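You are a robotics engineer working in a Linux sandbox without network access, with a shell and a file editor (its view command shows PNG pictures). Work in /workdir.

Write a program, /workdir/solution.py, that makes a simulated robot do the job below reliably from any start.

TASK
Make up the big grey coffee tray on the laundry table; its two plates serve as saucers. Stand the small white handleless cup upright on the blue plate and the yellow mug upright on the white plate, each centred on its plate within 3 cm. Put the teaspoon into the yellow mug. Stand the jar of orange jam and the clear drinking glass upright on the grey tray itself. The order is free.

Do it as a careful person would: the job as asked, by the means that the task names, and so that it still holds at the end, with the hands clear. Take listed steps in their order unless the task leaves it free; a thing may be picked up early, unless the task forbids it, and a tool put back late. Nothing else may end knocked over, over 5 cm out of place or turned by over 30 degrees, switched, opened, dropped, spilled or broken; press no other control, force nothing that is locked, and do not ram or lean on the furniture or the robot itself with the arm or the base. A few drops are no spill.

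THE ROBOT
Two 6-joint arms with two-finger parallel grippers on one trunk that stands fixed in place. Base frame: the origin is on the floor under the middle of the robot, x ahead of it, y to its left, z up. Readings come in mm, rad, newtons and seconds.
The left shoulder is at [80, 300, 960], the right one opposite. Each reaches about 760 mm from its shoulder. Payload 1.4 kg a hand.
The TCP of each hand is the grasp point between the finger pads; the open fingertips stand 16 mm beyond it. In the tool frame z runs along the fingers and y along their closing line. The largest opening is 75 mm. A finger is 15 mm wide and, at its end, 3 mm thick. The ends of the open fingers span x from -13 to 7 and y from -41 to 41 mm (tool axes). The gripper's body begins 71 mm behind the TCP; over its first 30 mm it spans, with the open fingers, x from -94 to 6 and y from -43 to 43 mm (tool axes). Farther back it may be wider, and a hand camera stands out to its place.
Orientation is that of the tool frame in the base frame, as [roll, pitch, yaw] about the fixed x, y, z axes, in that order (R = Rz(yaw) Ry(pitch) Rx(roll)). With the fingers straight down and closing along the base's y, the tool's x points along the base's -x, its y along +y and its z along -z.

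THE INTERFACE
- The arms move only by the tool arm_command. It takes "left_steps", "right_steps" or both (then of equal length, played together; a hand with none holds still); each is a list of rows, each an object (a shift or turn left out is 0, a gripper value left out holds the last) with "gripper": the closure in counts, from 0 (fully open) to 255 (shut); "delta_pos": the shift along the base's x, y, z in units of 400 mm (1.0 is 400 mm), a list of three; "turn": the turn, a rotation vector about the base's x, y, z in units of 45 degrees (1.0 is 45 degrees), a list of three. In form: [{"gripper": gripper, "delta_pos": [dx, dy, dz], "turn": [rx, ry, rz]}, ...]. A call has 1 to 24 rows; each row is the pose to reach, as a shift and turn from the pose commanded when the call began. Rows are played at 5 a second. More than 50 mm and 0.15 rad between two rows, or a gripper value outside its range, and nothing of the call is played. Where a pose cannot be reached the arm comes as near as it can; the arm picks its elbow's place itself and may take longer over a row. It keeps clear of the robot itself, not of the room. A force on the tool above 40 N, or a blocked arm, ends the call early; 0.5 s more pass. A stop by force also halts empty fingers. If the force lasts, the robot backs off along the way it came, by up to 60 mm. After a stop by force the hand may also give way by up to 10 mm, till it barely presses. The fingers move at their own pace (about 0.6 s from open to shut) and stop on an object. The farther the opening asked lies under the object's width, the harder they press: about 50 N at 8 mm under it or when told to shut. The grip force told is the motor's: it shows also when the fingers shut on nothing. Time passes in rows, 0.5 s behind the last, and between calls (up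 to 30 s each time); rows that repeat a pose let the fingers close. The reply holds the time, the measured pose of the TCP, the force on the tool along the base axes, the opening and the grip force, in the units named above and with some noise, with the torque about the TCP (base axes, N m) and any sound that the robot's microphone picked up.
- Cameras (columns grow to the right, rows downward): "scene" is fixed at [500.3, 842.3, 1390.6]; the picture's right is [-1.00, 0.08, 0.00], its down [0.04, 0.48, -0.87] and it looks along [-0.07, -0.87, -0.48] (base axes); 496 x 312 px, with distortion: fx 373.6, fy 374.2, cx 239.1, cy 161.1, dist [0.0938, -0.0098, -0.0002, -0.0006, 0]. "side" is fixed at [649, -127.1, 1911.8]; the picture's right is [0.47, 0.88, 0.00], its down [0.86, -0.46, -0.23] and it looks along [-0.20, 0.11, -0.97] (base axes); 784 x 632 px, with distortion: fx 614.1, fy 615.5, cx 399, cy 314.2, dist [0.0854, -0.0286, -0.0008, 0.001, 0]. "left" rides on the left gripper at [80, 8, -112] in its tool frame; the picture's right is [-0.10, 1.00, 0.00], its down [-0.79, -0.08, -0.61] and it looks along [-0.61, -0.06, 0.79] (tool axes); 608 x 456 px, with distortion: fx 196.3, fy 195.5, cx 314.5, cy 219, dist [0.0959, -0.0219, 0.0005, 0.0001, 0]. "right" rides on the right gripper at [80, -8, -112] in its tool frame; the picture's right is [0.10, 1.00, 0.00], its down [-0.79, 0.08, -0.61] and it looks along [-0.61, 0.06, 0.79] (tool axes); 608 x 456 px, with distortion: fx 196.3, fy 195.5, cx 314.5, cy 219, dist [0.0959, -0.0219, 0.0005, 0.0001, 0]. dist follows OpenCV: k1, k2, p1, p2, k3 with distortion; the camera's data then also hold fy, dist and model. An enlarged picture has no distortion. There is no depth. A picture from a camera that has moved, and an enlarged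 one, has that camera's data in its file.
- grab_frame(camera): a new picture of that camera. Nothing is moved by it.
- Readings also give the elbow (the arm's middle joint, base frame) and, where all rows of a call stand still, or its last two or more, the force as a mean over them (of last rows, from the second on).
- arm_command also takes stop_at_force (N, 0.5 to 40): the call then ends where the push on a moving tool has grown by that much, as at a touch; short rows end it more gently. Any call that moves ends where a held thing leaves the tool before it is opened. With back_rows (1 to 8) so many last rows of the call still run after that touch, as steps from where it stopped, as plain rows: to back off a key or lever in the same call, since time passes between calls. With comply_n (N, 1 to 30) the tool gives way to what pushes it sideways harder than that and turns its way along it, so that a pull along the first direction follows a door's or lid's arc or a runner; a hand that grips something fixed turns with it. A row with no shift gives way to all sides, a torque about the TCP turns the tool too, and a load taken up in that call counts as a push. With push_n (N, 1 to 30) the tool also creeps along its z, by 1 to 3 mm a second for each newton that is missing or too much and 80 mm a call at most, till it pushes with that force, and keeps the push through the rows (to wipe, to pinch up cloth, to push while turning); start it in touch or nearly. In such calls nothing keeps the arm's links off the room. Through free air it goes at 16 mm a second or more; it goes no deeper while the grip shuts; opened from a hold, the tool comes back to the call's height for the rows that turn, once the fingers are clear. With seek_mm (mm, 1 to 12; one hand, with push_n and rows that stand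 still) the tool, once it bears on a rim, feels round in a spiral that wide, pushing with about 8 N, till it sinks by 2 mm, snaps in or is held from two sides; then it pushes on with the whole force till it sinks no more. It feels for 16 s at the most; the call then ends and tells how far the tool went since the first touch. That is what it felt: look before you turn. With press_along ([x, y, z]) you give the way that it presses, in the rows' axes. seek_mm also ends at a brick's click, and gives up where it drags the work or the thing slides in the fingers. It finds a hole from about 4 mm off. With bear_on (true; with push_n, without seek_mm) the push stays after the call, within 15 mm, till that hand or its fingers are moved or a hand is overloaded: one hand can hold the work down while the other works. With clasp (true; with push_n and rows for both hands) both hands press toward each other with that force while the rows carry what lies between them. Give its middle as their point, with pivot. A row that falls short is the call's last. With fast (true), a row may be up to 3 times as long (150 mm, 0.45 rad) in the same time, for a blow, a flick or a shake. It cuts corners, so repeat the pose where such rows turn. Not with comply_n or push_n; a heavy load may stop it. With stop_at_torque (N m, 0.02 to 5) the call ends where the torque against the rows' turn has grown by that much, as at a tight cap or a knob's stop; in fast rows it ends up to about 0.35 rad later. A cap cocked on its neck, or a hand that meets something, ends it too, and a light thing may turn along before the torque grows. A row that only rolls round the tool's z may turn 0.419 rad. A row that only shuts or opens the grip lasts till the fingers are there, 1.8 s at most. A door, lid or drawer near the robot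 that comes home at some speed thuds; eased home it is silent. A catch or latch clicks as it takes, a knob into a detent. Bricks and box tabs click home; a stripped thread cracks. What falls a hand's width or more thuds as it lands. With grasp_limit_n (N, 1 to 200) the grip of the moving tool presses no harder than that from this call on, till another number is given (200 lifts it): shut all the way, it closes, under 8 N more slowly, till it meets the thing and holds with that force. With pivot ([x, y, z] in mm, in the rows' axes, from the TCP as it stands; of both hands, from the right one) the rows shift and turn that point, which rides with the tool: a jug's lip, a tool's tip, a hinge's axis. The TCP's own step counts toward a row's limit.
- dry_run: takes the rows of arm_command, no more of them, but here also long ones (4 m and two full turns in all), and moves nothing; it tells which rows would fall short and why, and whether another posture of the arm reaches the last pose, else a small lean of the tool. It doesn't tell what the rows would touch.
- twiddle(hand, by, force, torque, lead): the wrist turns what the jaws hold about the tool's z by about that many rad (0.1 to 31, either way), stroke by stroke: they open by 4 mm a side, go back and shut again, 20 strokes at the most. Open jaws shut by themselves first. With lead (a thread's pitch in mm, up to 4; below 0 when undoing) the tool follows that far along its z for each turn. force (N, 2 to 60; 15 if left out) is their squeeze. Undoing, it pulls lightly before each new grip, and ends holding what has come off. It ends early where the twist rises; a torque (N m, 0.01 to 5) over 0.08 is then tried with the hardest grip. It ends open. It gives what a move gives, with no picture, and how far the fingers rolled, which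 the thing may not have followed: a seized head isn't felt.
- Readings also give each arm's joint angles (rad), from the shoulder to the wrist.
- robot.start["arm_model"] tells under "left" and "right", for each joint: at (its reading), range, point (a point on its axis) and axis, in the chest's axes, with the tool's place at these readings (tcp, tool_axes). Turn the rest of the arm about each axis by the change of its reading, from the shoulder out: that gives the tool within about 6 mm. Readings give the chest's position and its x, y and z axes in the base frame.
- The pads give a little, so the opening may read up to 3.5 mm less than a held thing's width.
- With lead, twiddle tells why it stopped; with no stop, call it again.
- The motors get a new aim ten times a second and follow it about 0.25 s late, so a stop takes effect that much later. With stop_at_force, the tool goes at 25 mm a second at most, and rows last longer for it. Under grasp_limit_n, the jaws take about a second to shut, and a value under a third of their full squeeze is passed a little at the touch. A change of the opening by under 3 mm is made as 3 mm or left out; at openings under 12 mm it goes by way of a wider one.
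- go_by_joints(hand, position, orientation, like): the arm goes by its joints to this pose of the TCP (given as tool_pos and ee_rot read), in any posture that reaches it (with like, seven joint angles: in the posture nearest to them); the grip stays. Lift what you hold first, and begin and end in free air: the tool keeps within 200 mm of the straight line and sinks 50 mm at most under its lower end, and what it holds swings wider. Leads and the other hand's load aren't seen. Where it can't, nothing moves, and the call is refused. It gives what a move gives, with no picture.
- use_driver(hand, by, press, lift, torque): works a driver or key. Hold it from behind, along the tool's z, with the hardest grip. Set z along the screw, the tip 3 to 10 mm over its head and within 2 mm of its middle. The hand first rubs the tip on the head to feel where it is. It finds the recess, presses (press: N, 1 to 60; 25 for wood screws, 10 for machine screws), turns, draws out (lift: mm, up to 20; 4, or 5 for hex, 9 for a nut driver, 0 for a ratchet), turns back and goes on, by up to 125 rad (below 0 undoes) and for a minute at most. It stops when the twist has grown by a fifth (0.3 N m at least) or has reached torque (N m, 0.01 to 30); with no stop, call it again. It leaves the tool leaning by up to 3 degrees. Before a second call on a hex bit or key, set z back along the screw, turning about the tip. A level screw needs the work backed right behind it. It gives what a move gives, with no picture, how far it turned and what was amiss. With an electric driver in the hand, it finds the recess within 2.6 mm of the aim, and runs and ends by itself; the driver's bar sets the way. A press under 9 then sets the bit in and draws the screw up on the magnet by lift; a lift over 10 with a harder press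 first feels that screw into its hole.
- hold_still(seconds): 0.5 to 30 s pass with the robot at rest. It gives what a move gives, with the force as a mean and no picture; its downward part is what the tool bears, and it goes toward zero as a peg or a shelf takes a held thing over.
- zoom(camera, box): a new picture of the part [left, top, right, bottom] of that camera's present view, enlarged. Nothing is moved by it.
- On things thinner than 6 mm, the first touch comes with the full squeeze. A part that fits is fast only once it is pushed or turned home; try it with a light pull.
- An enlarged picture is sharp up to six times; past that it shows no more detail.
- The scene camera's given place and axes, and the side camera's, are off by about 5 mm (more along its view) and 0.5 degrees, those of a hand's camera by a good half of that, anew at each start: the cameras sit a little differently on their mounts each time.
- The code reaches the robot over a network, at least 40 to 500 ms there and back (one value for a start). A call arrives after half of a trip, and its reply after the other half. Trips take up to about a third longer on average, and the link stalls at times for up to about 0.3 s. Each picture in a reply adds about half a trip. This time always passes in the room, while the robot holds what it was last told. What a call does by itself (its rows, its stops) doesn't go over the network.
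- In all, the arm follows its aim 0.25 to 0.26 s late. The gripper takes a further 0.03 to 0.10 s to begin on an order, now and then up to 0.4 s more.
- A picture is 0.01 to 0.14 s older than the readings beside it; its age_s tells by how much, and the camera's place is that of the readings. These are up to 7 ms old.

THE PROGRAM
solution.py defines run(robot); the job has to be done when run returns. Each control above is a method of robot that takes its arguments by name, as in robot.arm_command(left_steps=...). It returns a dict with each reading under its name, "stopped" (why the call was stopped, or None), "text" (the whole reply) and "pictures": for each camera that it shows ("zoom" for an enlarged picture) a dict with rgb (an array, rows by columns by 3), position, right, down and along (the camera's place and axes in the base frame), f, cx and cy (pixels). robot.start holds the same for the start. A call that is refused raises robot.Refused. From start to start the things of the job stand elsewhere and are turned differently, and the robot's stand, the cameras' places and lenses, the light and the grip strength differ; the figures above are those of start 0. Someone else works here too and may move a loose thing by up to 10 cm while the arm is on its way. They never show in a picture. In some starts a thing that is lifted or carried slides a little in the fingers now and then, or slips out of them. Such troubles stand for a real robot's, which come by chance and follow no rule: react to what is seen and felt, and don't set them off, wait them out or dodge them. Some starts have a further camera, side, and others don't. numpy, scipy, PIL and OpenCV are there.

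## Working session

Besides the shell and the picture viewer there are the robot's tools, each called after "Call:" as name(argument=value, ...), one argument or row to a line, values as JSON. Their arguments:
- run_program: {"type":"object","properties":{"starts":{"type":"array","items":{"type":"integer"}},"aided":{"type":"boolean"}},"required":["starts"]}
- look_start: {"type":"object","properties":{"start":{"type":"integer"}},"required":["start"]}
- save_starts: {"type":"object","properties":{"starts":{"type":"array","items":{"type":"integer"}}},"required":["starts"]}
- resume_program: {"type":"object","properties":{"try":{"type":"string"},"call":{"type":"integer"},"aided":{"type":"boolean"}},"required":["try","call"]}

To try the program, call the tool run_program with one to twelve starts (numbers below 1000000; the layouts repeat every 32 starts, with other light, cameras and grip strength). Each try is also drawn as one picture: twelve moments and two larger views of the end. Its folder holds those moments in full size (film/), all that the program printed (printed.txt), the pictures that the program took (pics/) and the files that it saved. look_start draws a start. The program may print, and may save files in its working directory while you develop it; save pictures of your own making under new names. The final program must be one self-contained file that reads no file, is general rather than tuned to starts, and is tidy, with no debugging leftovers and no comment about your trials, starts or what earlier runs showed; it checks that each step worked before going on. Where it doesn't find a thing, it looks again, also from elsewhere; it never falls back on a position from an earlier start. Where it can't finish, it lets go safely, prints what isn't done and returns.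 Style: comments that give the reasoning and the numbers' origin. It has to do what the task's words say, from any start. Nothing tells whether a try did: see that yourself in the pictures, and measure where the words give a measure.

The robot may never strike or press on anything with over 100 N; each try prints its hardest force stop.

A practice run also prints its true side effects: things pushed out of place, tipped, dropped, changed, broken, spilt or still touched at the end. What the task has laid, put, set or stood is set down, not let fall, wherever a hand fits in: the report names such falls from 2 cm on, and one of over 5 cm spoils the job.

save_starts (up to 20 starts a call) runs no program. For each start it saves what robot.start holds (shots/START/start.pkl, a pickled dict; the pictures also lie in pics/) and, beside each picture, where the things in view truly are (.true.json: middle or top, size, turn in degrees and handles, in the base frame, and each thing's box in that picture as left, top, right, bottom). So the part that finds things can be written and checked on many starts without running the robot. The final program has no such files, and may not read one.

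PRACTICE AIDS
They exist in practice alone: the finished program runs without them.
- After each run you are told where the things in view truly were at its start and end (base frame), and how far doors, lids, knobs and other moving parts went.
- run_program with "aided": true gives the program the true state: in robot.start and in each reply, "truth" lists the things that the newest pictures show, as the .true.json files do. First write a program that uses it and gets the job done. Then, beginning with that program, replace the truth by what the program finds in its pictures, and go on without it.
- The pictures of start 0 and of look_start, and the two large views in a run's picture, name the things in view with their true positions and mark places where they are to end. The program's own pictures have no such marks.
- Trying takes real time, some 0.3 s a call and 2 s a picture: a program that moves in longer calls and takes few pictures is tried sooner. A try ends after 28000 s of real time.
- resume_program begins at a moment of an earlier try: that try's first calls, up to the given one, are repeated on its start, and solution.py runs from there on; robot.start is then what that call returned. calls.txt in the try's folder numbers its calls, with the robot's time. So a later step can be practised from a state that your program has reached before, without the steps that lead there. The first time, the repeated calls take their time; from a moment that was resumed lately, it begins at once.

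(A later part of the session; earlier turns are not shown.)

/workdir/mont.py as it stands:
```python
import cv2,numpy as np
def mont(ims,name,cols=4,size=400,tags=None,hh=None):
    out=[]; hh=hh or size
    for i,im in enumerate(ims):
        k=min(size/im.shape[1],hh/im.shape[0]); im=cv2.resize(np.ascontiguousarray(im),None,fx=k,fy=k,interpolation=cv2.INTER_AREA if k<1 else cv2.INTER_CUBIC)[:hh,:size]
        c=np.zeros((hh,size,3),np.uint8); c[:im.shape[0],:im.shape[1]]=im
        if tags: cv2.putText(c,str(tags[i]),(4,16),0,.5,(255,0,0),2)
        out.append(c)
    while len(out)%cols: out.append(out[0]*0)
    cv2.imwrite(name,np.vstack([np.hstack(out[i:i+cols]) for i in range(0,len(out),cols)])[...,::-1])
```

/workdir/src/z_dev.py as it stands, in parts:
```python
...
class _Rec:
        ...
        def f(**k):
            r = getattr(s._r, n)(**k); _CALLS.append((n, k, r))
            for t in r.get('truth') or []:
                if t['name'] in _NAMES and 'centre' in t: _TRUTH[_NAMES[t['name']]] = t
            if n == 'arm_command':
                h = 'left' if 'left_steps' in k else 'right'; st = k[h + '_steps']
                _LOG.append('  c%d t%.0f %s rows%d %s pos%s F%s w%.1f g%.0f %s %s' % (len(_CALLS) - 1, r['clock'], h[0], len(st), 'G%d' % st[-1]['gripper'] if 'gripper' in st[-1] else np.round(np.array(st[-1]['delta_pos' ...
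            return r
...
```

```bash
cd /workdir && cat src/e_arm.py src/f_plan.py
```

```text
# ------------------------------------------------------------------------------------------------- moving

class Arm:
    """One arm: its readings, the estimate of their errors, and moves given as true poses."""
    # Errors that explain the hand cameras' true poses to about 1 mm: a zero for each joint, and a shift and
    # a lean of the arm's root. The means are the arm's sag. What is left over changes from place to place.
    ERROR_MEAN = np.array([0, 1.2, 0, 0, 0, 0, 0, 0, 0, 0, -0.85, 0]) * DEG
    ERROR_SPREAD = np.r_[np.array([1.2, 1.5, 1.2, 3, 3, 3]) * DEG, spread(12, (1, 1, 0.1))]
    LEFT_OVER = spread(1.5, 0.3)

    def __init__(self, robot, name, state):
        self.robot, self.name, self.state = robot, name, state
        self.side = 1 if name == 'left' else -1
        self.errors = state.add(self.ERROR_SPREAD, self.ERROR_MEAN)
        self.left_over = state.add(self.LEFT_OVER)
        self.joints = None
        self.note(robot.start)
        self.camera = Piece(state)
        self.camera.put(inv(self.read) @ camera_pose(robot.start['pictures'][name]), spread(3, 0.3), self)
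        self.fingers = Thing(state, 'fingers', Fingers())
        self.fingers.put(np.eye(4), spread(0.3, 0.1), self)

    def note(self, reply):
        """Takes over the readings of a reply."""
        joints = np.delete(reply[self.name + '_joint angles'], 2)
        if self.joints is not None:
            self.state.forget(self.left_over, self.LEFT_OVER, np.exp(-norm(joints - self.joints) / 0.5))
        self.joints, self.opening = joints, reply[self.name + '_grip_width']
        self.read = frame(reply[self.name + '_tool_pos'],
                          Rotation.from_euler('xyz', reply[self.name + '_ee_rot']).as_rotvec())

    def slots(self):
        return np.r_[self.errors, self.left_over]

    def corrections(self):
        errors, root = self.state.mean[self.errors], shift(*arm_root(self.side))
        return (errors[:6], root @ frame(errors[6:9], errors[9:]) @ inv(root),
                frame(*self.state.mean[self.left_over].reshape(2, 3)))

    def pose(self, joints=None):
        """The tool's true pose, at present or at other joint readings."""
        zeros, root, left_over = self.corrections()
        return root @ forward((self.joints if joints is None else joints) + zeros, self.side)[-1] @ left_over

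    def joints_for(self, poses):
        """The joint readings at which the tool truly has these poses."""
        zeros, root, left_over = self.corrections()
        return inverse(inv(root) @ poses @ inv(left_over), self.side) - zeros

    def parts(self, from_own_camera):
        """Convex parts of the arm, as points, that may hide something from a camera."""
        hand = fingers(self.opening) + PALM + ([] if from_own_camera else CAMERA_BRACKET)
        pose = self.pose()
        parts = [transform(pose, part) for part in hand]
        if not from_own_camera:
            knots, girth = [place_of(f) for f in forward(self.joints, self.side)[:4]], box(*[(-45, 45)] * 3)
            parts += [np.vstack([p + girth for p in np.linspace(a, b, 5)]) for a, b in zip(knots, knots[1:])]
        return parts

    def command(self, rows, **options):
        reply = self.robot.arm_command(**{self.name + '_steps': rows}, **options)
        self.note(reply)
        if reply['stopped']:
            raise Trouble('the %s arm stopped: %s' % (self.name, reply['stopped']))

    def play(self, poses, **options):
        """Plays poses, given as they would read, as rows.

        Rows count from the pose last commanded. Reckoning them from the pose last read instead carries the
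        joints' sag along, so the readings end near the poses asked for.
        """
        origin = self.read
        for first in range(0, len(poses), 24):
            batch = poses[first:first + 24]
            self.command([{'delta_pos': ((place_of(pose) - place_of(origin)) / 400).tolist(),
                           'turn': (turn_between(origin, pose) / (45 * DEG)).tolist()} for pose in batch], **options)
            origin = batch[-1]

    def follow(self, joint_path, step, **options):
        """Passes through these joint readings with rows of at most step mm, easing in and out."""
        knots = np.concatenate([[self.read], forward(np.array(joint_path), self.side)[-1]])
        rows_needed = np.maximum(norm(np.diff(place_of(knots), axis=0), axis=1),
                                 300 * norm(turn_between(knots[:-1], knots[1:]), axis=1)) / step
        marks = np.r_[0, np.cumsum(rows_needed + 1e-6)]
        count = int(marks[-1] + 2.6)
        pace = np.minimum(1, np.minimum(np.arange(count), np.arange(count)[::-1]) * 0.5 + 0.35)
        along = np.interp(np.cumsum(pace) / pace.sum() * marks[-1], marks, np.arange(len(knots)))
        index = np.minimum(along.astype(int), len(knots) - 2)
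        self.play([blend(knots[i], knots[i + 1], at - i) for i, at in zip(index, along)], **options)

    def straight(self, goal, step=12, **options):
        """Moves the tool on a straight line to a true pose."""
        start = self.pose()
        self.follow(self.joints_for(np.array([blend(start, goal, s) for s in (0.25, 0.5, 0.75, 1)])), step, **options)

    def height_over(self, goal):
        return self.pose()[Z, 3] - goal[Z, 3]

    def descend(self, goal, within=2.0):
        """Comes down to a true pose in shrinking moves, and tells whether it got there.

        The joints' friction puts the tool some 10 mm off whenever it turns back, but hardly while it goes on.
        """
        for _ in range(7):
            left = self.height_over(goal)
            if left < within:
                break
            self.straight(raised(goal, 0 if left < 9 else 4 if left < 22 else 14), 10)
        return self.height_over(goal) < within + 2

    def rise(self, height):
        """Goes straight up; a new load first sags the soft joints by up to 25 mm, which is made up for."""
        goal = raised(self.pose(), height)
        for _ in range(3):
            if self.height_over(goal) < -8:
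                self.straight(goal, 10)

    def touch_down(self, goal):
        """Comes down to where a surface is expected, and on until the tool sinks no more."""
        self.descend(raised(goal, 4))
        for _ in range(6):
            before = self.height_over(goal)
            self.straight(raised(goal, before - 6), 4)
            if before - self.height_over(goal) < 1.5 and (self.height_over(goal) < 4 or _ > 3):
                break
        return self.height_over(goal)

    def grip(self, opening, **options):
        self.command([{'gripper': int(round(255 * (1 - opening / FULL_OPENING)))}], **options)

    def hand(self, opening=None):
        """Points all over the hand, in the tool's frame."""
        return np.vstack(fingers(self.opening if opening is None else opening) + PALM + CAMERA_BRACKET)

    def lookout(self, heading=0, reach=200, height=1150, tilt=42):
        """A pose high over the table's edge from which the camera overlooks the table; heading is inward."""
        turn = -self.side * heading * DEG
        return shift(*arm_root(self.side)[:2], height) @ spin(Z, turn) @ shift(reach) @ pointing(0, tilt * DEG)


# ----------------------------------------------------------------------------------------------- planning

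def obstacles(world, ignore):
    """The things at rest as upright cylinders: middle, radius and top."""
    for thing in world.known():
        if thing.arm is None and thing.name == 'mug':
            yield from ((point, 8, point[Z] + 6) for point in transform(thing.pose(), MUG_HANDLE[:4]))
        if thing.arm is None and thing.name == 'spoon' and thing not in ignore:
            spine = transform(thing.pose(), Spoon.PROFILE[[0, 3, 4, 5, 7, 10]] * (1, 0, 1))
            yield from ((point, 10, point[Z]) for point in spine)
        elif thing.arm is None and thing.name != 'tray' and thing not in ignore:
            yield thing.place(), thing.shape.radius, thing.place()[Z] + thing.shape.height


def gap_to(out, up):
    """Distance to a solid from how far out of its side and over its top a point is; negative inside."""
    return np.where((out > 0) & (up > 0), np.hypot(out, up), np.maximum(out, up))


def clearance(world, poses, points, ignore=()):
    """For each tool pose: the least distance of these tool points from the table and what is on it."""
    points = transform(poses, points)
    x, y, z = np.moveaxis(points.astype(np.float32), -1, 0)
    gaps = z - TABLE
    for middle, radius, top in obstacles(world, ignore):
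        gaps = np.minimum(gaps, gap_to(np.hypot(x - float(middle[X]), y - float(middle[Y])) - radius, z - float(top)))
    tray = world.things['tray']
    if tray.anchor is not None:
        beyond = (np.abs(transform(inv(tray.pose()), points)[..., :2]) - Tray.FLAT).max(-1)
        gaps = np.minimum(gaps, gap_to(np.abs(beyond - 10) - 10, z - TABLE - Tray.height))     # a rim 20 mm wide
        # Beside the back of the tray lie odds and ends, up to a rolled pair of socks high.
        gaps = np.minimum(gaps, gap_to(np.maximum(tray.place()[X] + 110 - x, 35 - beyond), z - TABLE - 50))
    return gaps.min(-1)


def route(world, arm, goal, margin):
    """Joint readings from here to the goal's, with the shoulder raised as far as hand and load need to pass.

    Blending the joints keeps within their ranges, and raising the shoulder is always within reach.
    """
    points = np.vstack([arm.hand()] + [transform(thing.local(), thing.shape.surface())
                                       for thing in world.known() if thing.arm is arm])
    path = np.linspace(arm.joints, goal, int(norm(goal - arm.joints) / 0.05) + 2)
    raise_by, tight = np.zeros(len(path)), np.arange(len(path))
    while len(tight) and raise_by.max() < 0.8:
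        tight = tight[clearance(world, arm.pose(path[tight] + raise_by[tight, None] * SHOULDER_UP), points) < margin]
        raise_by[tight] += 0.01
    # Rise early and sink late, since the arm cuts corners.
    steps = np.abs(np.arange(len(path)) - np.arange(len(path))[:, None])
    raise_by = np.maximum(raise_by - 0.04 * np.maximum(steps - 1, 0), 0).max(1)
    return np.vstack([path + raise_by[:, None] * SHOULDER_UP, goal])


SHOULDER_UP = np.array([0, -1, 0, 0, 0, 0])


def merit(world, arm, poses, hover, points, ignore=()):
    """How well the arm can come down to each pose from hover mm above: 1 with room to spare, under 0 not at all."""
    room = np.minimum(joint_room(arm.joints_for(poses)), joint_room(arm.joints_for(raised(poses, hover))))
    result = np.minimum(room / 0.2, 1)
    able = np.flatnonzero(result > 0)
    for chunk in np.array_split(able, len(able) // 200 + 1):
        result[chunk] = np.minimum(result[chunk], clearance(world, poses[chunk], points, ignore) / 22)
    return result


def wrist_strain(arm, poses):
    """How far the wrist is swung and rolled from its middle."""
    return norm(arm.joints_for(poses)[..., 4:] - (np.pi / 2, 0), axis=-1)


def vessel_grips(shape, side, tilt, heading):
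    """Tool poses in a vessel's frame. The vessels are wider than the hand opens, so it pinches their wall
    from above, with the vessel to one side of it; the jar it takes across the lid."""
    finger = transform(pointing(0, tilt), FINGER)
    lowest = finger[..., Z].min(-1)
    if isinstance(shape, Jar):
        bite, radius, lean = 19, 0, 0          # down to the neck under the lid
    else:
        # A flat finger lies in the round wall as a chord, which grows too long when it is deep and tilted.
        bite = np.interp(tilt, np.array([35, 60]) * DEG, (25, 17))
        radius, lean = shape.radius - shape.wall / 2, shape.flare
    along = np.where(finger[..., Z] < (lowest + bite)[..., None], finger[..., X], np.nan)
    middle = 0.5 * (np.nanmean(along, -1) + 0.5 * (np.nanmin(along, -1) + np.nanmax(along, -1)))
    return (spin(Z, heading) @ shift(0, -side * radius, shape.height) @ spin(X, side * lean)
            @ shift(-middle, 0, -lowest - bite) @ pointing(0, tilt))


def plan_vessel(world, arm, thing, spot):
    """The best tool pose in which to take a vessel that is to stand on the spot, and its merit."""
    headings = np.arange(-100, 101, 8) * DEG
    side, tilt, heading = grid((1, -1), np.arange(15, 61, 5) * DEG, headings)
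    grips, hand = vessel_grips(thing.shape, side, tilt, heading), arm.hand(opening_for(thing))[::2]
    takes = shift(*thing.place()) @ grips
    take = merit(world, arm, takes, VESSEL_HOVER, hand, [thing])
    put = merit(world, arm, shift(*spot) @ grips, PUT_HOVER, hand, [thing])
    both = np.minimum(take, np.repeat(put.reshape(-1, len(headings)).max(1), len(headings)))   # any heading will do
    best = np.argmax(both - 0.25 * wrist_strain(arm, takes) - 0.8 * np.abs(tilt - 25 * DEG))
    TRACE('plan', arm.name, thing.name, side[best], round(tilt[best] / DEG), round(heading[best] / DEG), take[best], both[best])
    return takes[best], both[best]


def plan_put(world, arm, thing, spot):
    """The best tool pose that stands the held vessel upright on the spot, and its merit."""
    poses = shift(*spot) @ spin(Z, np.arange(0, 360, 4) * DEG) @ inv(thing.local())
    put = merit(world, arm, poses, PUT_HOVER, arm.hand(opening_for(thing))[::2])
    best = np.argmax(put - 0.15 * wrist_strain(arm, poses))
    return poses[best], put[best]


def plan_dip(world, arm, spoon_in_hand, coarse=1):
    """The best tool pose that stands a spoon, held so, bowl down in the mug, and its merit."""
    mug = world.things['mug']
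    toward, roll, lean = grid(np.arange(0, 360, 10 * coarse) * DEG, np.arange(0, 360, 10 * coarse) * DEG,
                              np.arange(4, 29, 4 * coarse) * DEG)
    # The part inside the mug is centred in its mouth, a little to the bowl's favour as that is wider.
    poses = spoon_in_mug(mug, toward, lean, roll, -28 * np.tan(lean)) @ inv(spoon_in_hand)
    hand = arm.hand(20)
    dip = merit(world, arm, poses, DIP_HOVER, hand[norm(hand, axis=1) > 40][::3], [world.things['spoon']])
    score = dip - 1.2 * lean**2
    best = score.argmax()
    return poses[best], score[best]


def plan_spoon(world, arm):
    """The best tool pose in which to take the spoon's handle by its edges, fingertips on the surface."""
    spoon = world.things['spoon']
    askews = np.array([0, -8, 8, -16, 16]) * DEG       # the closing fingers turn the light spoon into line
    end_on, tilt, askew = grid((0, np.pi), np.arange(-50, 36, 8) * DEG, askews)
    lowest = transform(pointing(0, tilt), FINGER)[..., Z].min(-1)
    grips = spin(Z, end_on) @ shift(0, 0, -lowest) @ pointing(0, tilt)
    tip_middle = transform(grips, np.array([[0, 0, FINGERTIP - 3]]))[:, 0]
    grips = shift(-tip_middle[:, X]) @ grips
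    takes = spoon.pose() @ shift(SPOON_GRIP) @ spin(Z, askew) @ grips
    hand = arm.hand(SPOON_OPENING)
    take = merit(world, arm, takes, SPOON_HOVER, hand[hand[:, Z] < -20][::2], [spoon]) - 1.0 * np.abs(askew)
    for first in range(0, len(take), len(askews)):
        group = slice(first, first + len(askews))
        if take[group].max() > 0:
            take[group] = np.minimum(take[group], plan_dip(world, arm, inv(shift(SPOON_GRIP) @ grips[first]), 2)[1])
    best = np.argmax(take - 0.3 * np.abs(askew) - 0.1 * np.abs(tilt))
    TRACE('plan', arm.name, 'spoon', round(end_on[best] / DEG), round(tilt[best] / DEG), round(askew[best] / DEG), take[best])
    return takes[best], take[best]


def opening_for(thing):
    return {'jar': FULL_OPENING, 'spoon': SPOON_OPENING}.get(thing.name, 44)


SPOON_GRIP, SPOON_OPENING = -32.0, 32.0
VESSEL_HOVER, PUT_HOVER, SPOON_HOVER, DIP_HOVER = 45.0, 35.0, 35.0, 95.0
```

```bash
cd /workdir && cat src/g_job.py src/z_dev.py build.py tr.sh ov.py; tail -30 runs/009_start1/trace.txt | cut -c1-260
```

```text
# ------------------------------------------------------------------------------------------------ the job

# The mug goes first, while the front of the tray is empty; the spoon has to leave that front before
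# the jar and the glass stand there.
GOALS = {'mug': 'white plate', 'cup': 'blue plate', 'spoon': 'mug', 'jar': 'tray', 'glass': 'tray'}


class Job:
    def __init__(self, robot):
        self.world = World(robot)
        self.things, self.arms = self.world.things, self.world.arms
        self.busy = None       # the arm that is out over the table

    def travel(self, arm, goal, higher=0.0):
        """Takes an arm to a true pose, or by a raised shoulder that many mm over it, round all that is known."""
        if self.busy not in (None, arm):
            self.park(self.busy)
        self.busy = arm
        loaded = any(thing.arm is arm for thing in self.things.values())
        joints = arm.joints_for(goal) + SHOULDER_UP * higher / norm(place_of(goal) - arm_root(arm.side))
        arm.follow(route(self.world, arm, joints, 20), 22 if loaded else 40)

    def park(self, arm, *lookout):
        self.busy = None
        self.travel(arm, arm.lookout(*lookout or [6 - 6 * arm.side]))
        self.busy = None

    def begin(self):
        for arm in self.arms.values():
            # The hand may stand between things, so it first goes straight up; up there it has to tilt.
            start = arm.pose()
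            heading = heading_of(place_of(start) - arm_root(arm.side))
            lifted = raised(start, 155)
            lifted[:3, :3] = (spin(Z, heading) @ spin(Y, -30 * DEG) @ spin(Z, -heading) @ start)[:3, :3]
            arm.straight(lifted, 35)
            self.park(arm)
        for arm in self.arms.values():
            views = self.world.take(arm.name, transform(arm.pose(), box((-40, 14), (-45, 45), (-35, 20))))
            self.world.fit(views, [arm.fingers], final=True)
        self.world.survey()

    def tray_spot(self, thing, arm):
        """A free place on the tray's floor, handy for that arm."""
        tray = self.things['tray']
        places = transform(tray.pose(), vectors(*grid(np.arange(-170, 171, 5), np.arange(-215, 216, 5)), 0))
        room = (Tray.FLAT - np.abs(transform(inv(tray.pose()), places)[:, :2])).min(1) - thing.shape.radius
        for middle, radius, top in obstacles(self.world, [thing]):
            gap = norm(places[:, :2] - middle[:2], axis=1) - radius - thing.shape.radius
            room = np.minimum(room, gap if top < TABLE + 40 else gap / 2)      # fingers must fit beside tall things
        distance = norm(places - arm_root(arm.side), axis=1)
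        if thing.name == 'jar' and not self.is_done('glass'):      # the nearest place is left to the glass
            room = np.minimum(room, (norm(places - self.tray_spot(self.things['glass'], arm), axis=1) - 78) / 2)
        return np.r_[places[np.argmax(np.minimum(room, 20) - 0.03 * distance), :2], TRAY_FLOOR]

    def spot(self, thing, arm):
        goal = self.things[GOALS[thing.name]]
        return self.tray_spot(thing, arm) if goal.name == 'tray' else np.r_[goal.place()[:2], PLATE_WELL]

    def plan(self, thing, arm):
        if thing.name == 'spoon':
            return plan_spoon(self.world, arm)
        return plan_vessel(self.world, arm, thing, self.spot(thing, arm))

    def sight(self, arm, *things):
        views = self.world.look(arm, *things)
        for thing in things:
            if thing.lost:
                raise Trouble('the %s is not where it was' % thing.name)
        return views

    def take(self, thing):
        plans = {arm: self.plan(thing, arm) for arm in self.arms.values()}
        arm = max(plans, key=lambda arm: plans[arm][1])
        grip, quality = plans[arm]
        hover = SPOON_HOVER if thing.name == 'spoon' else VESSEL_HOVER
        arm.grip(opening_for(thing))
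        # A first look from over the tallest thing, since something may have been moved meanwhile.
        higher = max(TABLE + 150 - grip[Z, 3] - hover, 0)
        for _ in range(5):
            if quality <= 0:
                raise Trouble('no grip on the %s is within reach' % thing.name)
            planned_at = thing.pose()
            self.travel(arm, raised(grip, hover), higher)
            self.sight(arm, thing)
            if norm(thing.place() - place_of(planned_at)) > 12:
                grip, quality = self.plan(thing, arm)
                continue
            grip = self.carried_along(thing, planned_at) @ grip
            if not higher:
                break
            higher = 0
        else:
            raise Trouble('the %s keeps moving' % thing.name)
        planned_at = thing.pose()
        if thing.name == 'spoon':
            TRACE('touch', arm.touch_down(grip))
        else:
            arm.descend(grip)
        self.sight(arm, thing)
        miss = place_of(inv(arm.pose()) @ self.carried_along(thing, planned_at) @ grip)
        TRACE('miss', miss)
        if norm(miss) > (7 if thing.name == 'jar' else 10):
            raise Trouble('the fingers did not get round the %s' % thing.name)
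        arm.grip(0)
        TRACE('width', thing.name, arm.opening)
        thing.put(inv(arm.pose()) @ thing.pose(), spread(4, 5), arm)
        self.check_grip(thing)
        arm.rise(25)
        self.watch_load(thing)

    @staticmethod
    def carried_along(thing, before):
        return thing.pose() @ inv(before) if thing.shape.turns else shift(*thing.place() - place_of(before))

    def check_grip(self, thing):
        low, high = (50, 66) if thing.name == 'jar' else (1.5, 16)
        if not low < thing.arm.opening < high:
            raise Trouble('the fingers do not hold the %s' % thing.name)

    def watch_load(self, thing, *others):
        """Measures how the held thing lies in the fingers now."""
        self.check_grip(thing)
        thing.put(thing.local(), spread(4, 5), thing.arm)
        return self.sight(thing.arm, thing, *others)

    def stand(self, thing):
        arm, goal = thing.arm, self.things[GOALS[thing.name]]
        spot = self.spot(thing, arm)
        for _ in range(4):
            put, quality = plan_put(self.world, arm, thing, spot)
            TRACE('put', spot, quality)
            self.travel(arm, raised(put, PUT_HOVER))
            self.watch_load(thing, *[goal] * (goal.name != 'tray'))
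            spot = self.spot(thing, arm)
            if norm(thing.place()[:2] - spot[:2]) < 20:
                break
        put = levelled(shift(*spot - thing.place()) @ thing.pose(), spot[Z]) @ inv(thing.local())
        TRACE('touch', arm.touch_down(put))
        self.watch_load(thing)
        TRACE('stands', thing.place() - spot)
        if thing.place()[Z] - spot[Z] > 8:
            raise Trouble('the %s does not reach its place' % thing.name)
        rest = levelled(thing.pose(), spot[Z])
        arm.grip(FULL_OPENING if thing.name == 'jar' else 30)
        thing.stand(rest)
        arm.rise(VESSEL_HOVER)
        self.sight(arm, thing)

    def dip(self, spoon):
        arm, mug = spoon.arm, self.things['mug']
        for _ in range(4):
            dip, quality = plan_dip(self.world, arm, spoon.local())
            TRACE('dip', quality, (dip @ spoon.local())[:3, X], dip[:3, Z])
            mug_at, in_hand = mug.pose(), spoon.local()
            self.travel(arm, raised(dip, DIP_HOVER))
            self.watch_load(spoon, mug)
            dip = self.carried_along(mug, mug_at) @ dip @ in_hand @ inv(spoon.local())
            if norm((place_of(dip) - place_of(arm.pose()))[:2]) < 15:
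                break
        arm.descend(raised(dip, 70))
        self.watch_load(spoon, mug)
        arm.descend(raised(dip, 2))
        self.watch_load(spoon, mug)
        TRACE('tip', transform(spoon.pose(), Spoon.PROFILE[-1:] * (1, 0, 1))[0] - mug.place())
        rest = spoon.pose()
        arm.grip(SPOON_OPENING)
        spoon.put(rest, spread(10, 10))
        arm.straight(raised(arm.pose() @ shift(z=-45), 25))
        self.travel(arm, arm.pose(), 70)
        views = self.world.look(arm, mug, spoon)
        TRACE('in mug', self.world.find_in_mug(views))
        TRACE('look', self.world, views, arm)

    def is_done(self, name):
        thing, goal = self.things[name], self.things[GOALS[name]]
        if thing.anchor is None or thing.lost or thing.arm or goal.lost:
            return False
        if name == 'spoon':
            return self.world.in_mug(thing)
        if goal.name == 'tray':
            return abs(thing.place()[Z] - TRAY_FLOOR) < 2
        return norm(thing.place()[:2] - goal.place()[:2]) < 20

    def do(self):
        self.begin()
        for name in GOALS:
            thing = self.things[name]
            self.take(thing)
            self.dip(thing) if name == 'spoon' else self.stand(thing)
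        self.park(self.busy)
        self.world.survey()
        print({name: self.is_done(name) for name in GOALS})


def run(robot):
    Job(robot).do()


# ======================= development only =======================
import pickle as _pk, traceback as _tb, time as _tm
_LOG, _CALLS, _TRUTH, _N = [], [], {}, [0]
_NAMES = {'small cup': 'cup', 'mug': 'mug', 'apricot jam jar': 'jar', 'drinking glass': 'glass', 'teaspoon': 'spoon'}


def _draw(w, v):
    im = v.image.clip(0, 255).astype(np.uint8).copy()
    for t in w.known():
        P = t.shape.outline(place_of(inv(t.pose()) @ v.eye)[None])[0][0]
        Q = transform(inv(v.eye) @ t.pose(), P); u = v.project(Q)[Q[:, 2] > 30]; f = v.free(t)[v.lookup(u)]
        for a in u[f > 0]:
            cv2.circle(im, (int(a[0] * 16), int(a[1] * 16)), 20, (255, 0, 0) if t.lost else (0, 255, 0) if t.arm else (255, 0, 255), -1, cv2.LINE_AA, 4)
    return im


def TRACE(tag, *a):
    if tag == 'look':
        w, views, arm = a; out = []
        for t in w.known():
            m = w.match(views, t); s = '%s %s%s' % (t.name.split()[0], '-' if m is None else '%.2f' % (m / t.shape.usual), '!LOST' if t.lost else '')
            if t.name in _TRUTH and m is not None:
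                c = transform(t.pose(), np.array([[0, 0, t.shape.height / 2]]))[0]
                if t.name == 'mug': c = c + 19.5 * t.pose()[:3, 0]
                s += str((c - _TRUTH[t.name]['centre']).round().astype(int).tolist()).replace(' ', '')
            if t.arm:
                s += ' HELD tilt %.1f(%s) dev %s' % (np.arccos(min(1, t.pose()[2, 2])) / DEG, _TRUTH.get(t.name, {}).get('tilt'), (w.state.mean[t.slot] / spread(1, 1)).round(1).tolist())
            if m is not None or t.lost: out.append(s)
        for i, v in enumerate(views[:12 if arm is None else 4]):
            cv2.imwrite('ov%02d_%d.jpg' % (_N[0], i), _draw(w, v)[..., ::-1])
        _LOG.append('look#%d %s n=%d: %s' % (_N[0], arm and arm.name, len(views), '; '.join(out))); _N[0] += 1
    else:
        _LOG.append(tag + ' ' + ' '.join(str(np.round(x, 2)) if isinstance(x, (float, np.floating, np.ndarray)) else str(x) for x in a))


class _Rec:
    def __init__(s, r):
        s._r, s.start, s.Refused = r, r.start, r.Refused; _CALLS.append(('start', {}, dict(r.start)))

    def __getattr__(s, n):
        def f(**k):
            r = getattr(s._r, n)(**k); _CALLS.append((n, k, r))
            for t in r.get('truth') or []:
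                if t['name'] in _NAMES and 'centre' in t: _TRUTH[_NAMES[t['name']]] = t
            if n == 'arm_command':
                h = 'left' if 'left_steps' in k else 'right'; st = k[h + '_steps']
                _LOG.append('  c%d t%.0f %s rows%d %s pos%s F%s w%.1f g%.0f %s %s' % (len(_CALLS) - 1, r['clock'], h[0], len(st), 'G%d' % st[-1]['gripper'] if 'gripper' in st[-1] else np.round(np.array(st[-1]['delta_pos']) * 400, 1).tolist(), r[h + '_tool_pos'], r[h + '_contact_force'], r[h + '_grip_width'], r[h + '_grasp_force'], r['stopped'] or '', ' | '.join(l for l in r['text'].split('\n') if 'reach' in l or 'sound' in l or 'heard' in l)))
            return r
        return f


_run = run


def run(robot):
    t0 = _tm.process_time()
    try:
        _run(_Rec(robot))
    except Exception:
        _LOG.append(_tb.format_exc()); print(_tb.format_exc()[-400:])
    _LOG.append('cpu %.0f s, calls %d' % (_tm.process_time() - t0, len(_CALLS)))
    open('trace.txt', 'w').write('\n'.join(_LOG) + '\n')
    if not hasattr(robot, 'replay'): _pk.dump(_CALLS, open('calls.pkl', 'wb'))
import glob,sys
src=''.join(open(f).read() for f in sorted(glob.glob('/workdir/src/[a-y]_*.py')))
open('/workdir/core.py','w').write(src)
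if 'dev' in sys.argv: open('/workdir/solution.py','w').write(src+open('/workdir/src/z_dev.py').read())
if 'final' in sys.argv: open('/workdir/solution.py','w').write(src)
#!/bin/bash
# compact trace: no small moves
grep -v "^best_of" $1/trace.txt | grep -v "^  c.* g[0-9]*  $" | cut -c1-${2:-260}
import sys,cv2,glob
from mont import mont
d=sys.argv[1]; fs=[]
for a in sys.argv[2:]: fs+=sorted(glob.glob(f'{d}/ov{a}.jpg'))
n=len(fs); cols=2 if n<=4 else 3 if n<=9 else 4; W={2:608,3:560,4:456}[cols]
mont([cv2.imread(f)[...,::-1] for f in fs],'v/a.png',cols,W,[f.split('/')[-1][2:-4] for f in fs],W*3//4)
  c80 t135 r rows4 [-0.1, 0.7, -5.5] pos[450.9, -87.7, 881.8] F[-7.7, -3.4, -0.3] w32.5 g0  
  c81 t137 r rows4 [-0.9, -0.9, -6.2] pos[451.4, -87.5, 881.1] F[5.0, 1.2, 4.7] w32.8 g0  
touch -1.81
look#17 right n=2: cup 1.05[-5,-1,0]; spoon 1.00[-3,1,0]
miss [-0.55 -1.15 -1.54]
  c84 t139 r rows1 G255 pos[447.7, -87.4, 881.0] F[2.5, 0.0, 3.8] w6.5 g53  
width spoon 6.5
  c85 t141 r rows5 [-0.1, -0.1, 24.6] pos[446.9, -88.4, 892.6] F[-1.1, -1.1, -2.4] w1.5 g53  
  c86 t142 r rows3 [0.7, 0.7, 13.1] pos[448.1, -88.3, 901.4] F[0.4, -0.7, -1.6] w1.5 g53  
Traceback (most recent call last):
  File "solution.py", line 1444, in run
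    _run(_Rec(robot))
    ~~~~^^^^^^^^^^^^^
  File "solution.py", line 1384, in run
    Job(robot).do()
    ~~~~~~~~~~~~~^^
  File "solution.py", line 1376, in do
    self.take(thing)
    ~~~~~~~~~^^^^^^^
  File "solution.py", line 1297, in take
    self.watch_load(thing)
    ~~~~~~~~~~~~~~~^^^^^^^
  File "solution.py", line 1310, in watch_load
    self.check_grip(thing)
    ~~~~~~~~~~~~~~~^^^^^^^
  File "solution.py", line 1306, in check_grip
    raise Trouble('the fingers do not hold the %s' % thing.name)
<run_path>.Trouble: the fingers do not hold the spoon

cpu 34 s, calls 87
```

```bash
cd /workdir && ls runs/009_start1 runs/009_start1/film runs/009_start1/pics | head -120; ./tr.sh runs/009_start1 220 | tail -50
```

```text
runs/009_start1:
calls.txt
film
film.png
ov00_0.jpg
ov00_1.jpg
ov00_10.jpg
ov00_11.jpg
ov00_2.jpg
ov00_3.jpg
ov00_4.jpg
ov00_5.jpg
ov00_6.jpg
ov00_7.jpg
ov00_8.jpg
ov00_9.jpg
ov01_0.jpg
ov02_0.jpg
ov03_0.jpg
ov04_0.jpg
ov05_0.jpg
ov05_1.jpg
ov05_2.jpg
ov05_3.jpg
ov06_0.jpg
ov07_0.jpg
ov08_0.jpg
ov09_0.jpg
ov10_0.jpg
ov11_0.jpg
ov12_0.jpg
ov13_0.jpg
ov14_0.jpg
ov15_0.jpg
ov15_1.jpg
ov16_0.jpg
ov16_1.jpg
ov17_0.jpg
ov17_1.jpg
pics
printed.txt
solution.py
trace.txt

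runs/009_start1/film:
00_0s.png
01_14s.png
02_21s.png
03_51s.png
04_62s.png
05_73s.png
06_80s.png
07_93s.png
08_106s.png
09_120s.png
10_135s.png
11_143s.png

runs/009_start1/pics:
000_left.json
000_left.png
000_right.json
000_right.png
000_scene.json
000_scene.png
000_side.json
000_side.png
006_zoom.json
006_zoom.png
007_zoom.json
007_zoom.png
008_right.json
008_right.png
009_left.json
009_left.png
011_scene.json
011_scene.png
012_side.json
012_side.png
013_zoom.json
013_zoom.png
014_zoom.json
014_zoom.png
015_zoom.json
015_zoom.png
016_zoom.json
016_zoom.png
017_zoom.json
017_zoom.png
018_zoom.json
018_zoom.png
019_zoom.json
019_zoom.png
021_zoom.json
021_zoom.png
022_zoom.json
022_zoom.png
023_zoom.json
023_zoom.png
027_left.json
027_left.png
030_left.json
030_left.png
033_left.json
033_left.png
040_left.json
040_left.png
043_left.json
043_left.png
044_zoom.json
044_zoom.png
045_zoom.json
045_zoom.png
046_zoom.json
046_zoom.png
047_zoom.json
047_zoom.png
053_left.json
053_left.png
057_left.json
look#4 left n=1: blue 0.90; mug 1.24[-3,0,2] HELD tilt 1.6(2) dev [-3.0, -6.9, 1.6, -1.0, 1.2, 0.0]; glass 0.65[-2,-1,0]
put [626.89  45.44 868.5 ] 1.0
look#5 left n=5: blue 0.86; white 1.09; tray 0.70; mug 1.21[-5,1,1] HELD tilt 3.3(3) dev [0.5, -1.0, -0.0, -0.8, -0.4, 0.0]; cup 0.96[-5,0,0]; glass 1.02[-2,-1,0]; spoon 0.96[-3,1,0]
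touch 2.63
look#6 left n=1: blue 0.90; white 0.96; mug 1.02[-5,0,1] HELD tilt 1.4(1) dev [-0.0, -0.3, 0.5, -0.2, 0.3, -0.0]; cup 1.03[-5,0,0]
stands [ 5.16 -3.15  2.6 ]
look#7 left n=1: blue 0.95; mug 0.90[-3,0,0]; cup 0.93[-5,0,0]
plan right cup -1 35 -12 1.0 1.0
plan left cup 1 25 -60 -1.26 -1.26
look#8 right n=1: cup 0.95[-5,0,0]
look#9 right n=1: cup 0.95[-5,0,0]
look#10 right n=1: cup 0.97[-6,0,0]
miss [-0.94  0.23 -2.68]
width cup 5.8
look#11 right n=1: cup 1.22[-7,0,2] HELD tilt 1.9(2) dev [1.0, -0.9, 2.3, -1.9, 0.4, -0.0]
put [ 625.17 -167.02  868.5 ] 0.95
look#12 right n=1: blue 1.08; white 1.41; mug 1.14[-3,1,0]; cup 1.17[-6,0,0] HELD tilt 1.2(1) dev [-1.2, 0.2, 0.8, 0.1, 0.9, -0.0]; glass 0.96[-3,-1,0]
touch 0.56
look#13 right n=1: blue 1.03; white 1.37; mug 1.11[-4,1,0]; cup 0.93[-5,-1,1] HELD tilt 1.0(2) dev [0.2, -0.2, 0.3, -0.1, -0.1, -0.0]; glass 0.79[-3,-1,0]
stands [1.29 0.93 1.85]
look#14 right n=1: white 1.31; mug 1.18[-4,1,0]; cup 0.80[-5,-1,0]; glass 0.97[-3,-1,0]
plan right spoon 180 -2 8 0.86
plan left spoon 180 30 0 -0.06
look#15 right n=2: blue 1.04; white 1.28; mug 0.81[-4,1,0]; cup 1.02[-5,-1,0]; spoon 0.94[-3,1,0]
look#16 right n=2: blue 0.94; cup 1.11[-5,-1,0]; spoon 1.01[-3,1,0]
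touch -1.81
look#17 right n=2: cup 1.05[-5,-1,0]; spoon 1.00[-3,1,0]
miss [-0.55 -1.15 -1.54]
width spoon 6.5
Traceback (most recent call last):
  File "solution.py", line 1444, in run
    _run(_Rec(robot))
    ~~~~^^^^^^^^^^^^^
  File "solution.py", line 1384, in run
    Job(robot).do()
    ~~~~~~~~~~~~~^^
  File "solution.py", line 1376, in do
    self.take(thing)
    ~~~~~~~~~^^^^^^^
  File "solution.py", line 1297, in take
    self.watch_load(thing)
    ~~~~~~~~~~~~~~~^^^^^^^
  File "solution.py", line 1310, in watch_load
    self.check_grip(thing)
    ~~~~~~~~~~~~~~~^^^^^^^
  File "solution.py", line 1306, in check_grip
    raise Trouble('the fingers do not hold the %s' % thing.name)
<run_path>.Trouble: the fingers do not hold the spoon

cpu 34 s, calls 87
```

```bash
cd /workdir && tail -8 runs/009_start1/calls.txt | cut -c1-200; cat > solution.py <<'E'
def run(robot):
    robot.grab_frame(camera='right')
    robot.zoom(camera='right', box=[200,150,430,330])
    r=robot.zoom(camera='scene', box=[200,100,300,170])
    print([ (t['name'],t) for t in r.get('truth',[]) if 'spoon' in t['name']])
E
```

```text
79 133.4 s arm_command
80 135.1 s arm_command
81 136.7 s arm_command
82 137.0 s grab_frame
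83 137.5 s zoom
84 139.2 s arm_command
85 141.1 s arm_command
86 142.5 s arm_command
```

Call:
resume_program(
  try="009_start1",
  call=86,
  aided=true,
)

```text
start 1: the program ran to its end; ended at 144 s after 3 calls; force stops 0; side effects: teaspoon is still touched; picture: runs/010_start1/film.png
truly, at the start (base frame, mm): small cup middle [598.0, -457.0, 899.0], turned 134.0 degrees; plate middle [630.0, -166.0, 875.0], turned 90.0 degrees; mug middle [584.0, 392.0, 901.0], turned 90.0 degrees; plate middle [630.0, 46.0, 875.0], turned 90.0 degrees; teaspoon middle [450.0, -60.0, 871.0], turned 90.0 degrees; apricot jam jar middle [410.0, 280.0, 911.0], turned -167.0 degrees; drip tray top [570.0, -60.0, 864.0], turned 90.0 degrees; drinking glass middle [616.0, 225.0, 913.0], turned 5.0 degrees; lid middle [410.0, 280.0, 959.0], turned -167.0 degrees; coin middle [700.0, -470.0, 861.0], turned 90.0 degrees; brass bangle middle [720.0, 495.0, 870.0], turned 90.0 degrees; thread drawer middle [623.0, 540.0, 668.0], slid to 0.0 (shut 0.0, open 368.0); denim patch middle [733.0, 352.0, 861.0], its own corners [[673.0, 438.0, 862.0], [662.0, 280.0, 862.0], [789.0, 268.0, 863.0], [800.0, 426.0, 861.0]], 100% lying open; notions tray middle [720.0, 520.0, 880.0], turned -90.0 degrees; peg drawer middle [623.0, -600.0, 668.0], slid to 0.0 (shut 0.0, open 368.0); rolled sports sock pair middle [712.0, -347.0, 883.0]
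truly, at the end (base frame, mm): small cup middle [632.0, -165.0, 908.0], turned -169.0 degrees; plate middle [630.0, -166.0, 875.0], turned 90.0 degrees; mug middle [641.0, 60.0, 910.0], turned 67.0 degrees; plate middle [630.0, 46.0, 875.0], turned 90.0 degrees; teaspoon middle [447.0, -60.0, 895.0], turned 88.0 degrees; apricot jam jar middle [410.0, 280.0, 911.0], turned -167.0 degrees; drip tray top [570.0, -60.0, 864.0], turned 90.0 degrees; drinking glass middle [616.0, 225.0, 913.0], turned 5.0 degrees; drip tray middle [570.0, -60.0, 869.0], turned 90.0 degrees; lid middle [410.0, 280.0, 959.0], turned -167.0 degrees; rolled sports sock pair middle [712.0, -347.0, 883.0]; button blank middle [770.0, 100.0, 862.0], turned 90.0 degrees; ultrasonic start button middle [837.0, -60.0, 898.0], slid to -0.0 (shut 0.0, open 4.0); button blank middle [810.0, 110.0, 862.0], turned 90.0 degrees; rechargeable battery middle [860.0, -160.0, 885.0], turned 90.0 degrees; rechargeable battery middle [860.0, -195.0, 885.0], turned 90.0 degrees
truly, parts that move: thread drawer slides from 0 (shut) to 368 (open) mm: 0 at the start, 0 to 0 on the way, 0 at the end; peg drawer slides from 0 (shut) to 368 (open) mm: 0 at the start, 0 to 0 on the way, 0 at the end; bobbin winder slider slides from 0 (shut) to 30 (open) mm: 0 at the start, 0 to 0 on the way, 0 at the end; button press lever turns from -55 (shut) to 0 (open) degrees: -55 at the start, -55 to -55 on the way, -55 at the end; ultrasonic start button slides from 0 (shut) to 4 (open) mm: -0 at the start, -0 to -0 on the way, -0 at the end; ultrasonic cleaner lid turns from 0 (shut) to 100 (open) degrees: -0 at the start, -0 to -0 on the way, -0 at the end
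[('teaspoon', {'name': 'teaspoon', 'centre': [447.0, -60.0, 895.0], 'size': [140.0, 29.0, 14.0], 'yaw': 88.0, 'tilt': 86, 'foot_top_z': [872.0, 918.0], 'handles': [[447.0, -79.0, 893.0]]})]
```

```bash
cd /workdir && ls runs/010_start1/pics; cat mont.py; python3 -c "
import cv2,glob
from mont import mont
fs=sorted(glob.glob('runs/010_start1/pics/*.png'))[-3:]+['runs/009_start1/ov17_1.jpg']
mont([cv2.imread(f)[...,::-1] for f in fs],'v/a.png',2,608,[f.split('/')[-1] for f in fs],456)"
```

```text
107_right.json
107_right.png
108_zoom.json
108_zoom.png
109_zoom.json
109_zoom.png
import cv2,numpy as np
def mont(ims,name,cols=4,size=400,tags=None,hh=None):
    out=[]; hh=hh or size
    for i,im in enumerate(ims):
        k=min(size/im.shape[1],hh/im.shape[0]); im=cv2.resize(np.ascontiguousarray(im),None,fx=k,fy=k,interpolation=cv2.INTER_AREA if k<1 else cv2.INTER_CUBIC)[:hh,:size]
        c=np.zeros((hh,size,3),np.uint8); c[:im.shape[0],:im.shape[1]]=im
        if tags: cv2.putText(c,str(tags[i]),(4,16),0,.5,(255,0,0),2)
        out.append(c)
    while len(out)%cols: out.append(out[0]*0)
    cv2.imwrite(name,np.vstack([np.hstack(out[i:i+cols]) for i in range(0,len(out),cols)])[...,::-1])
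```

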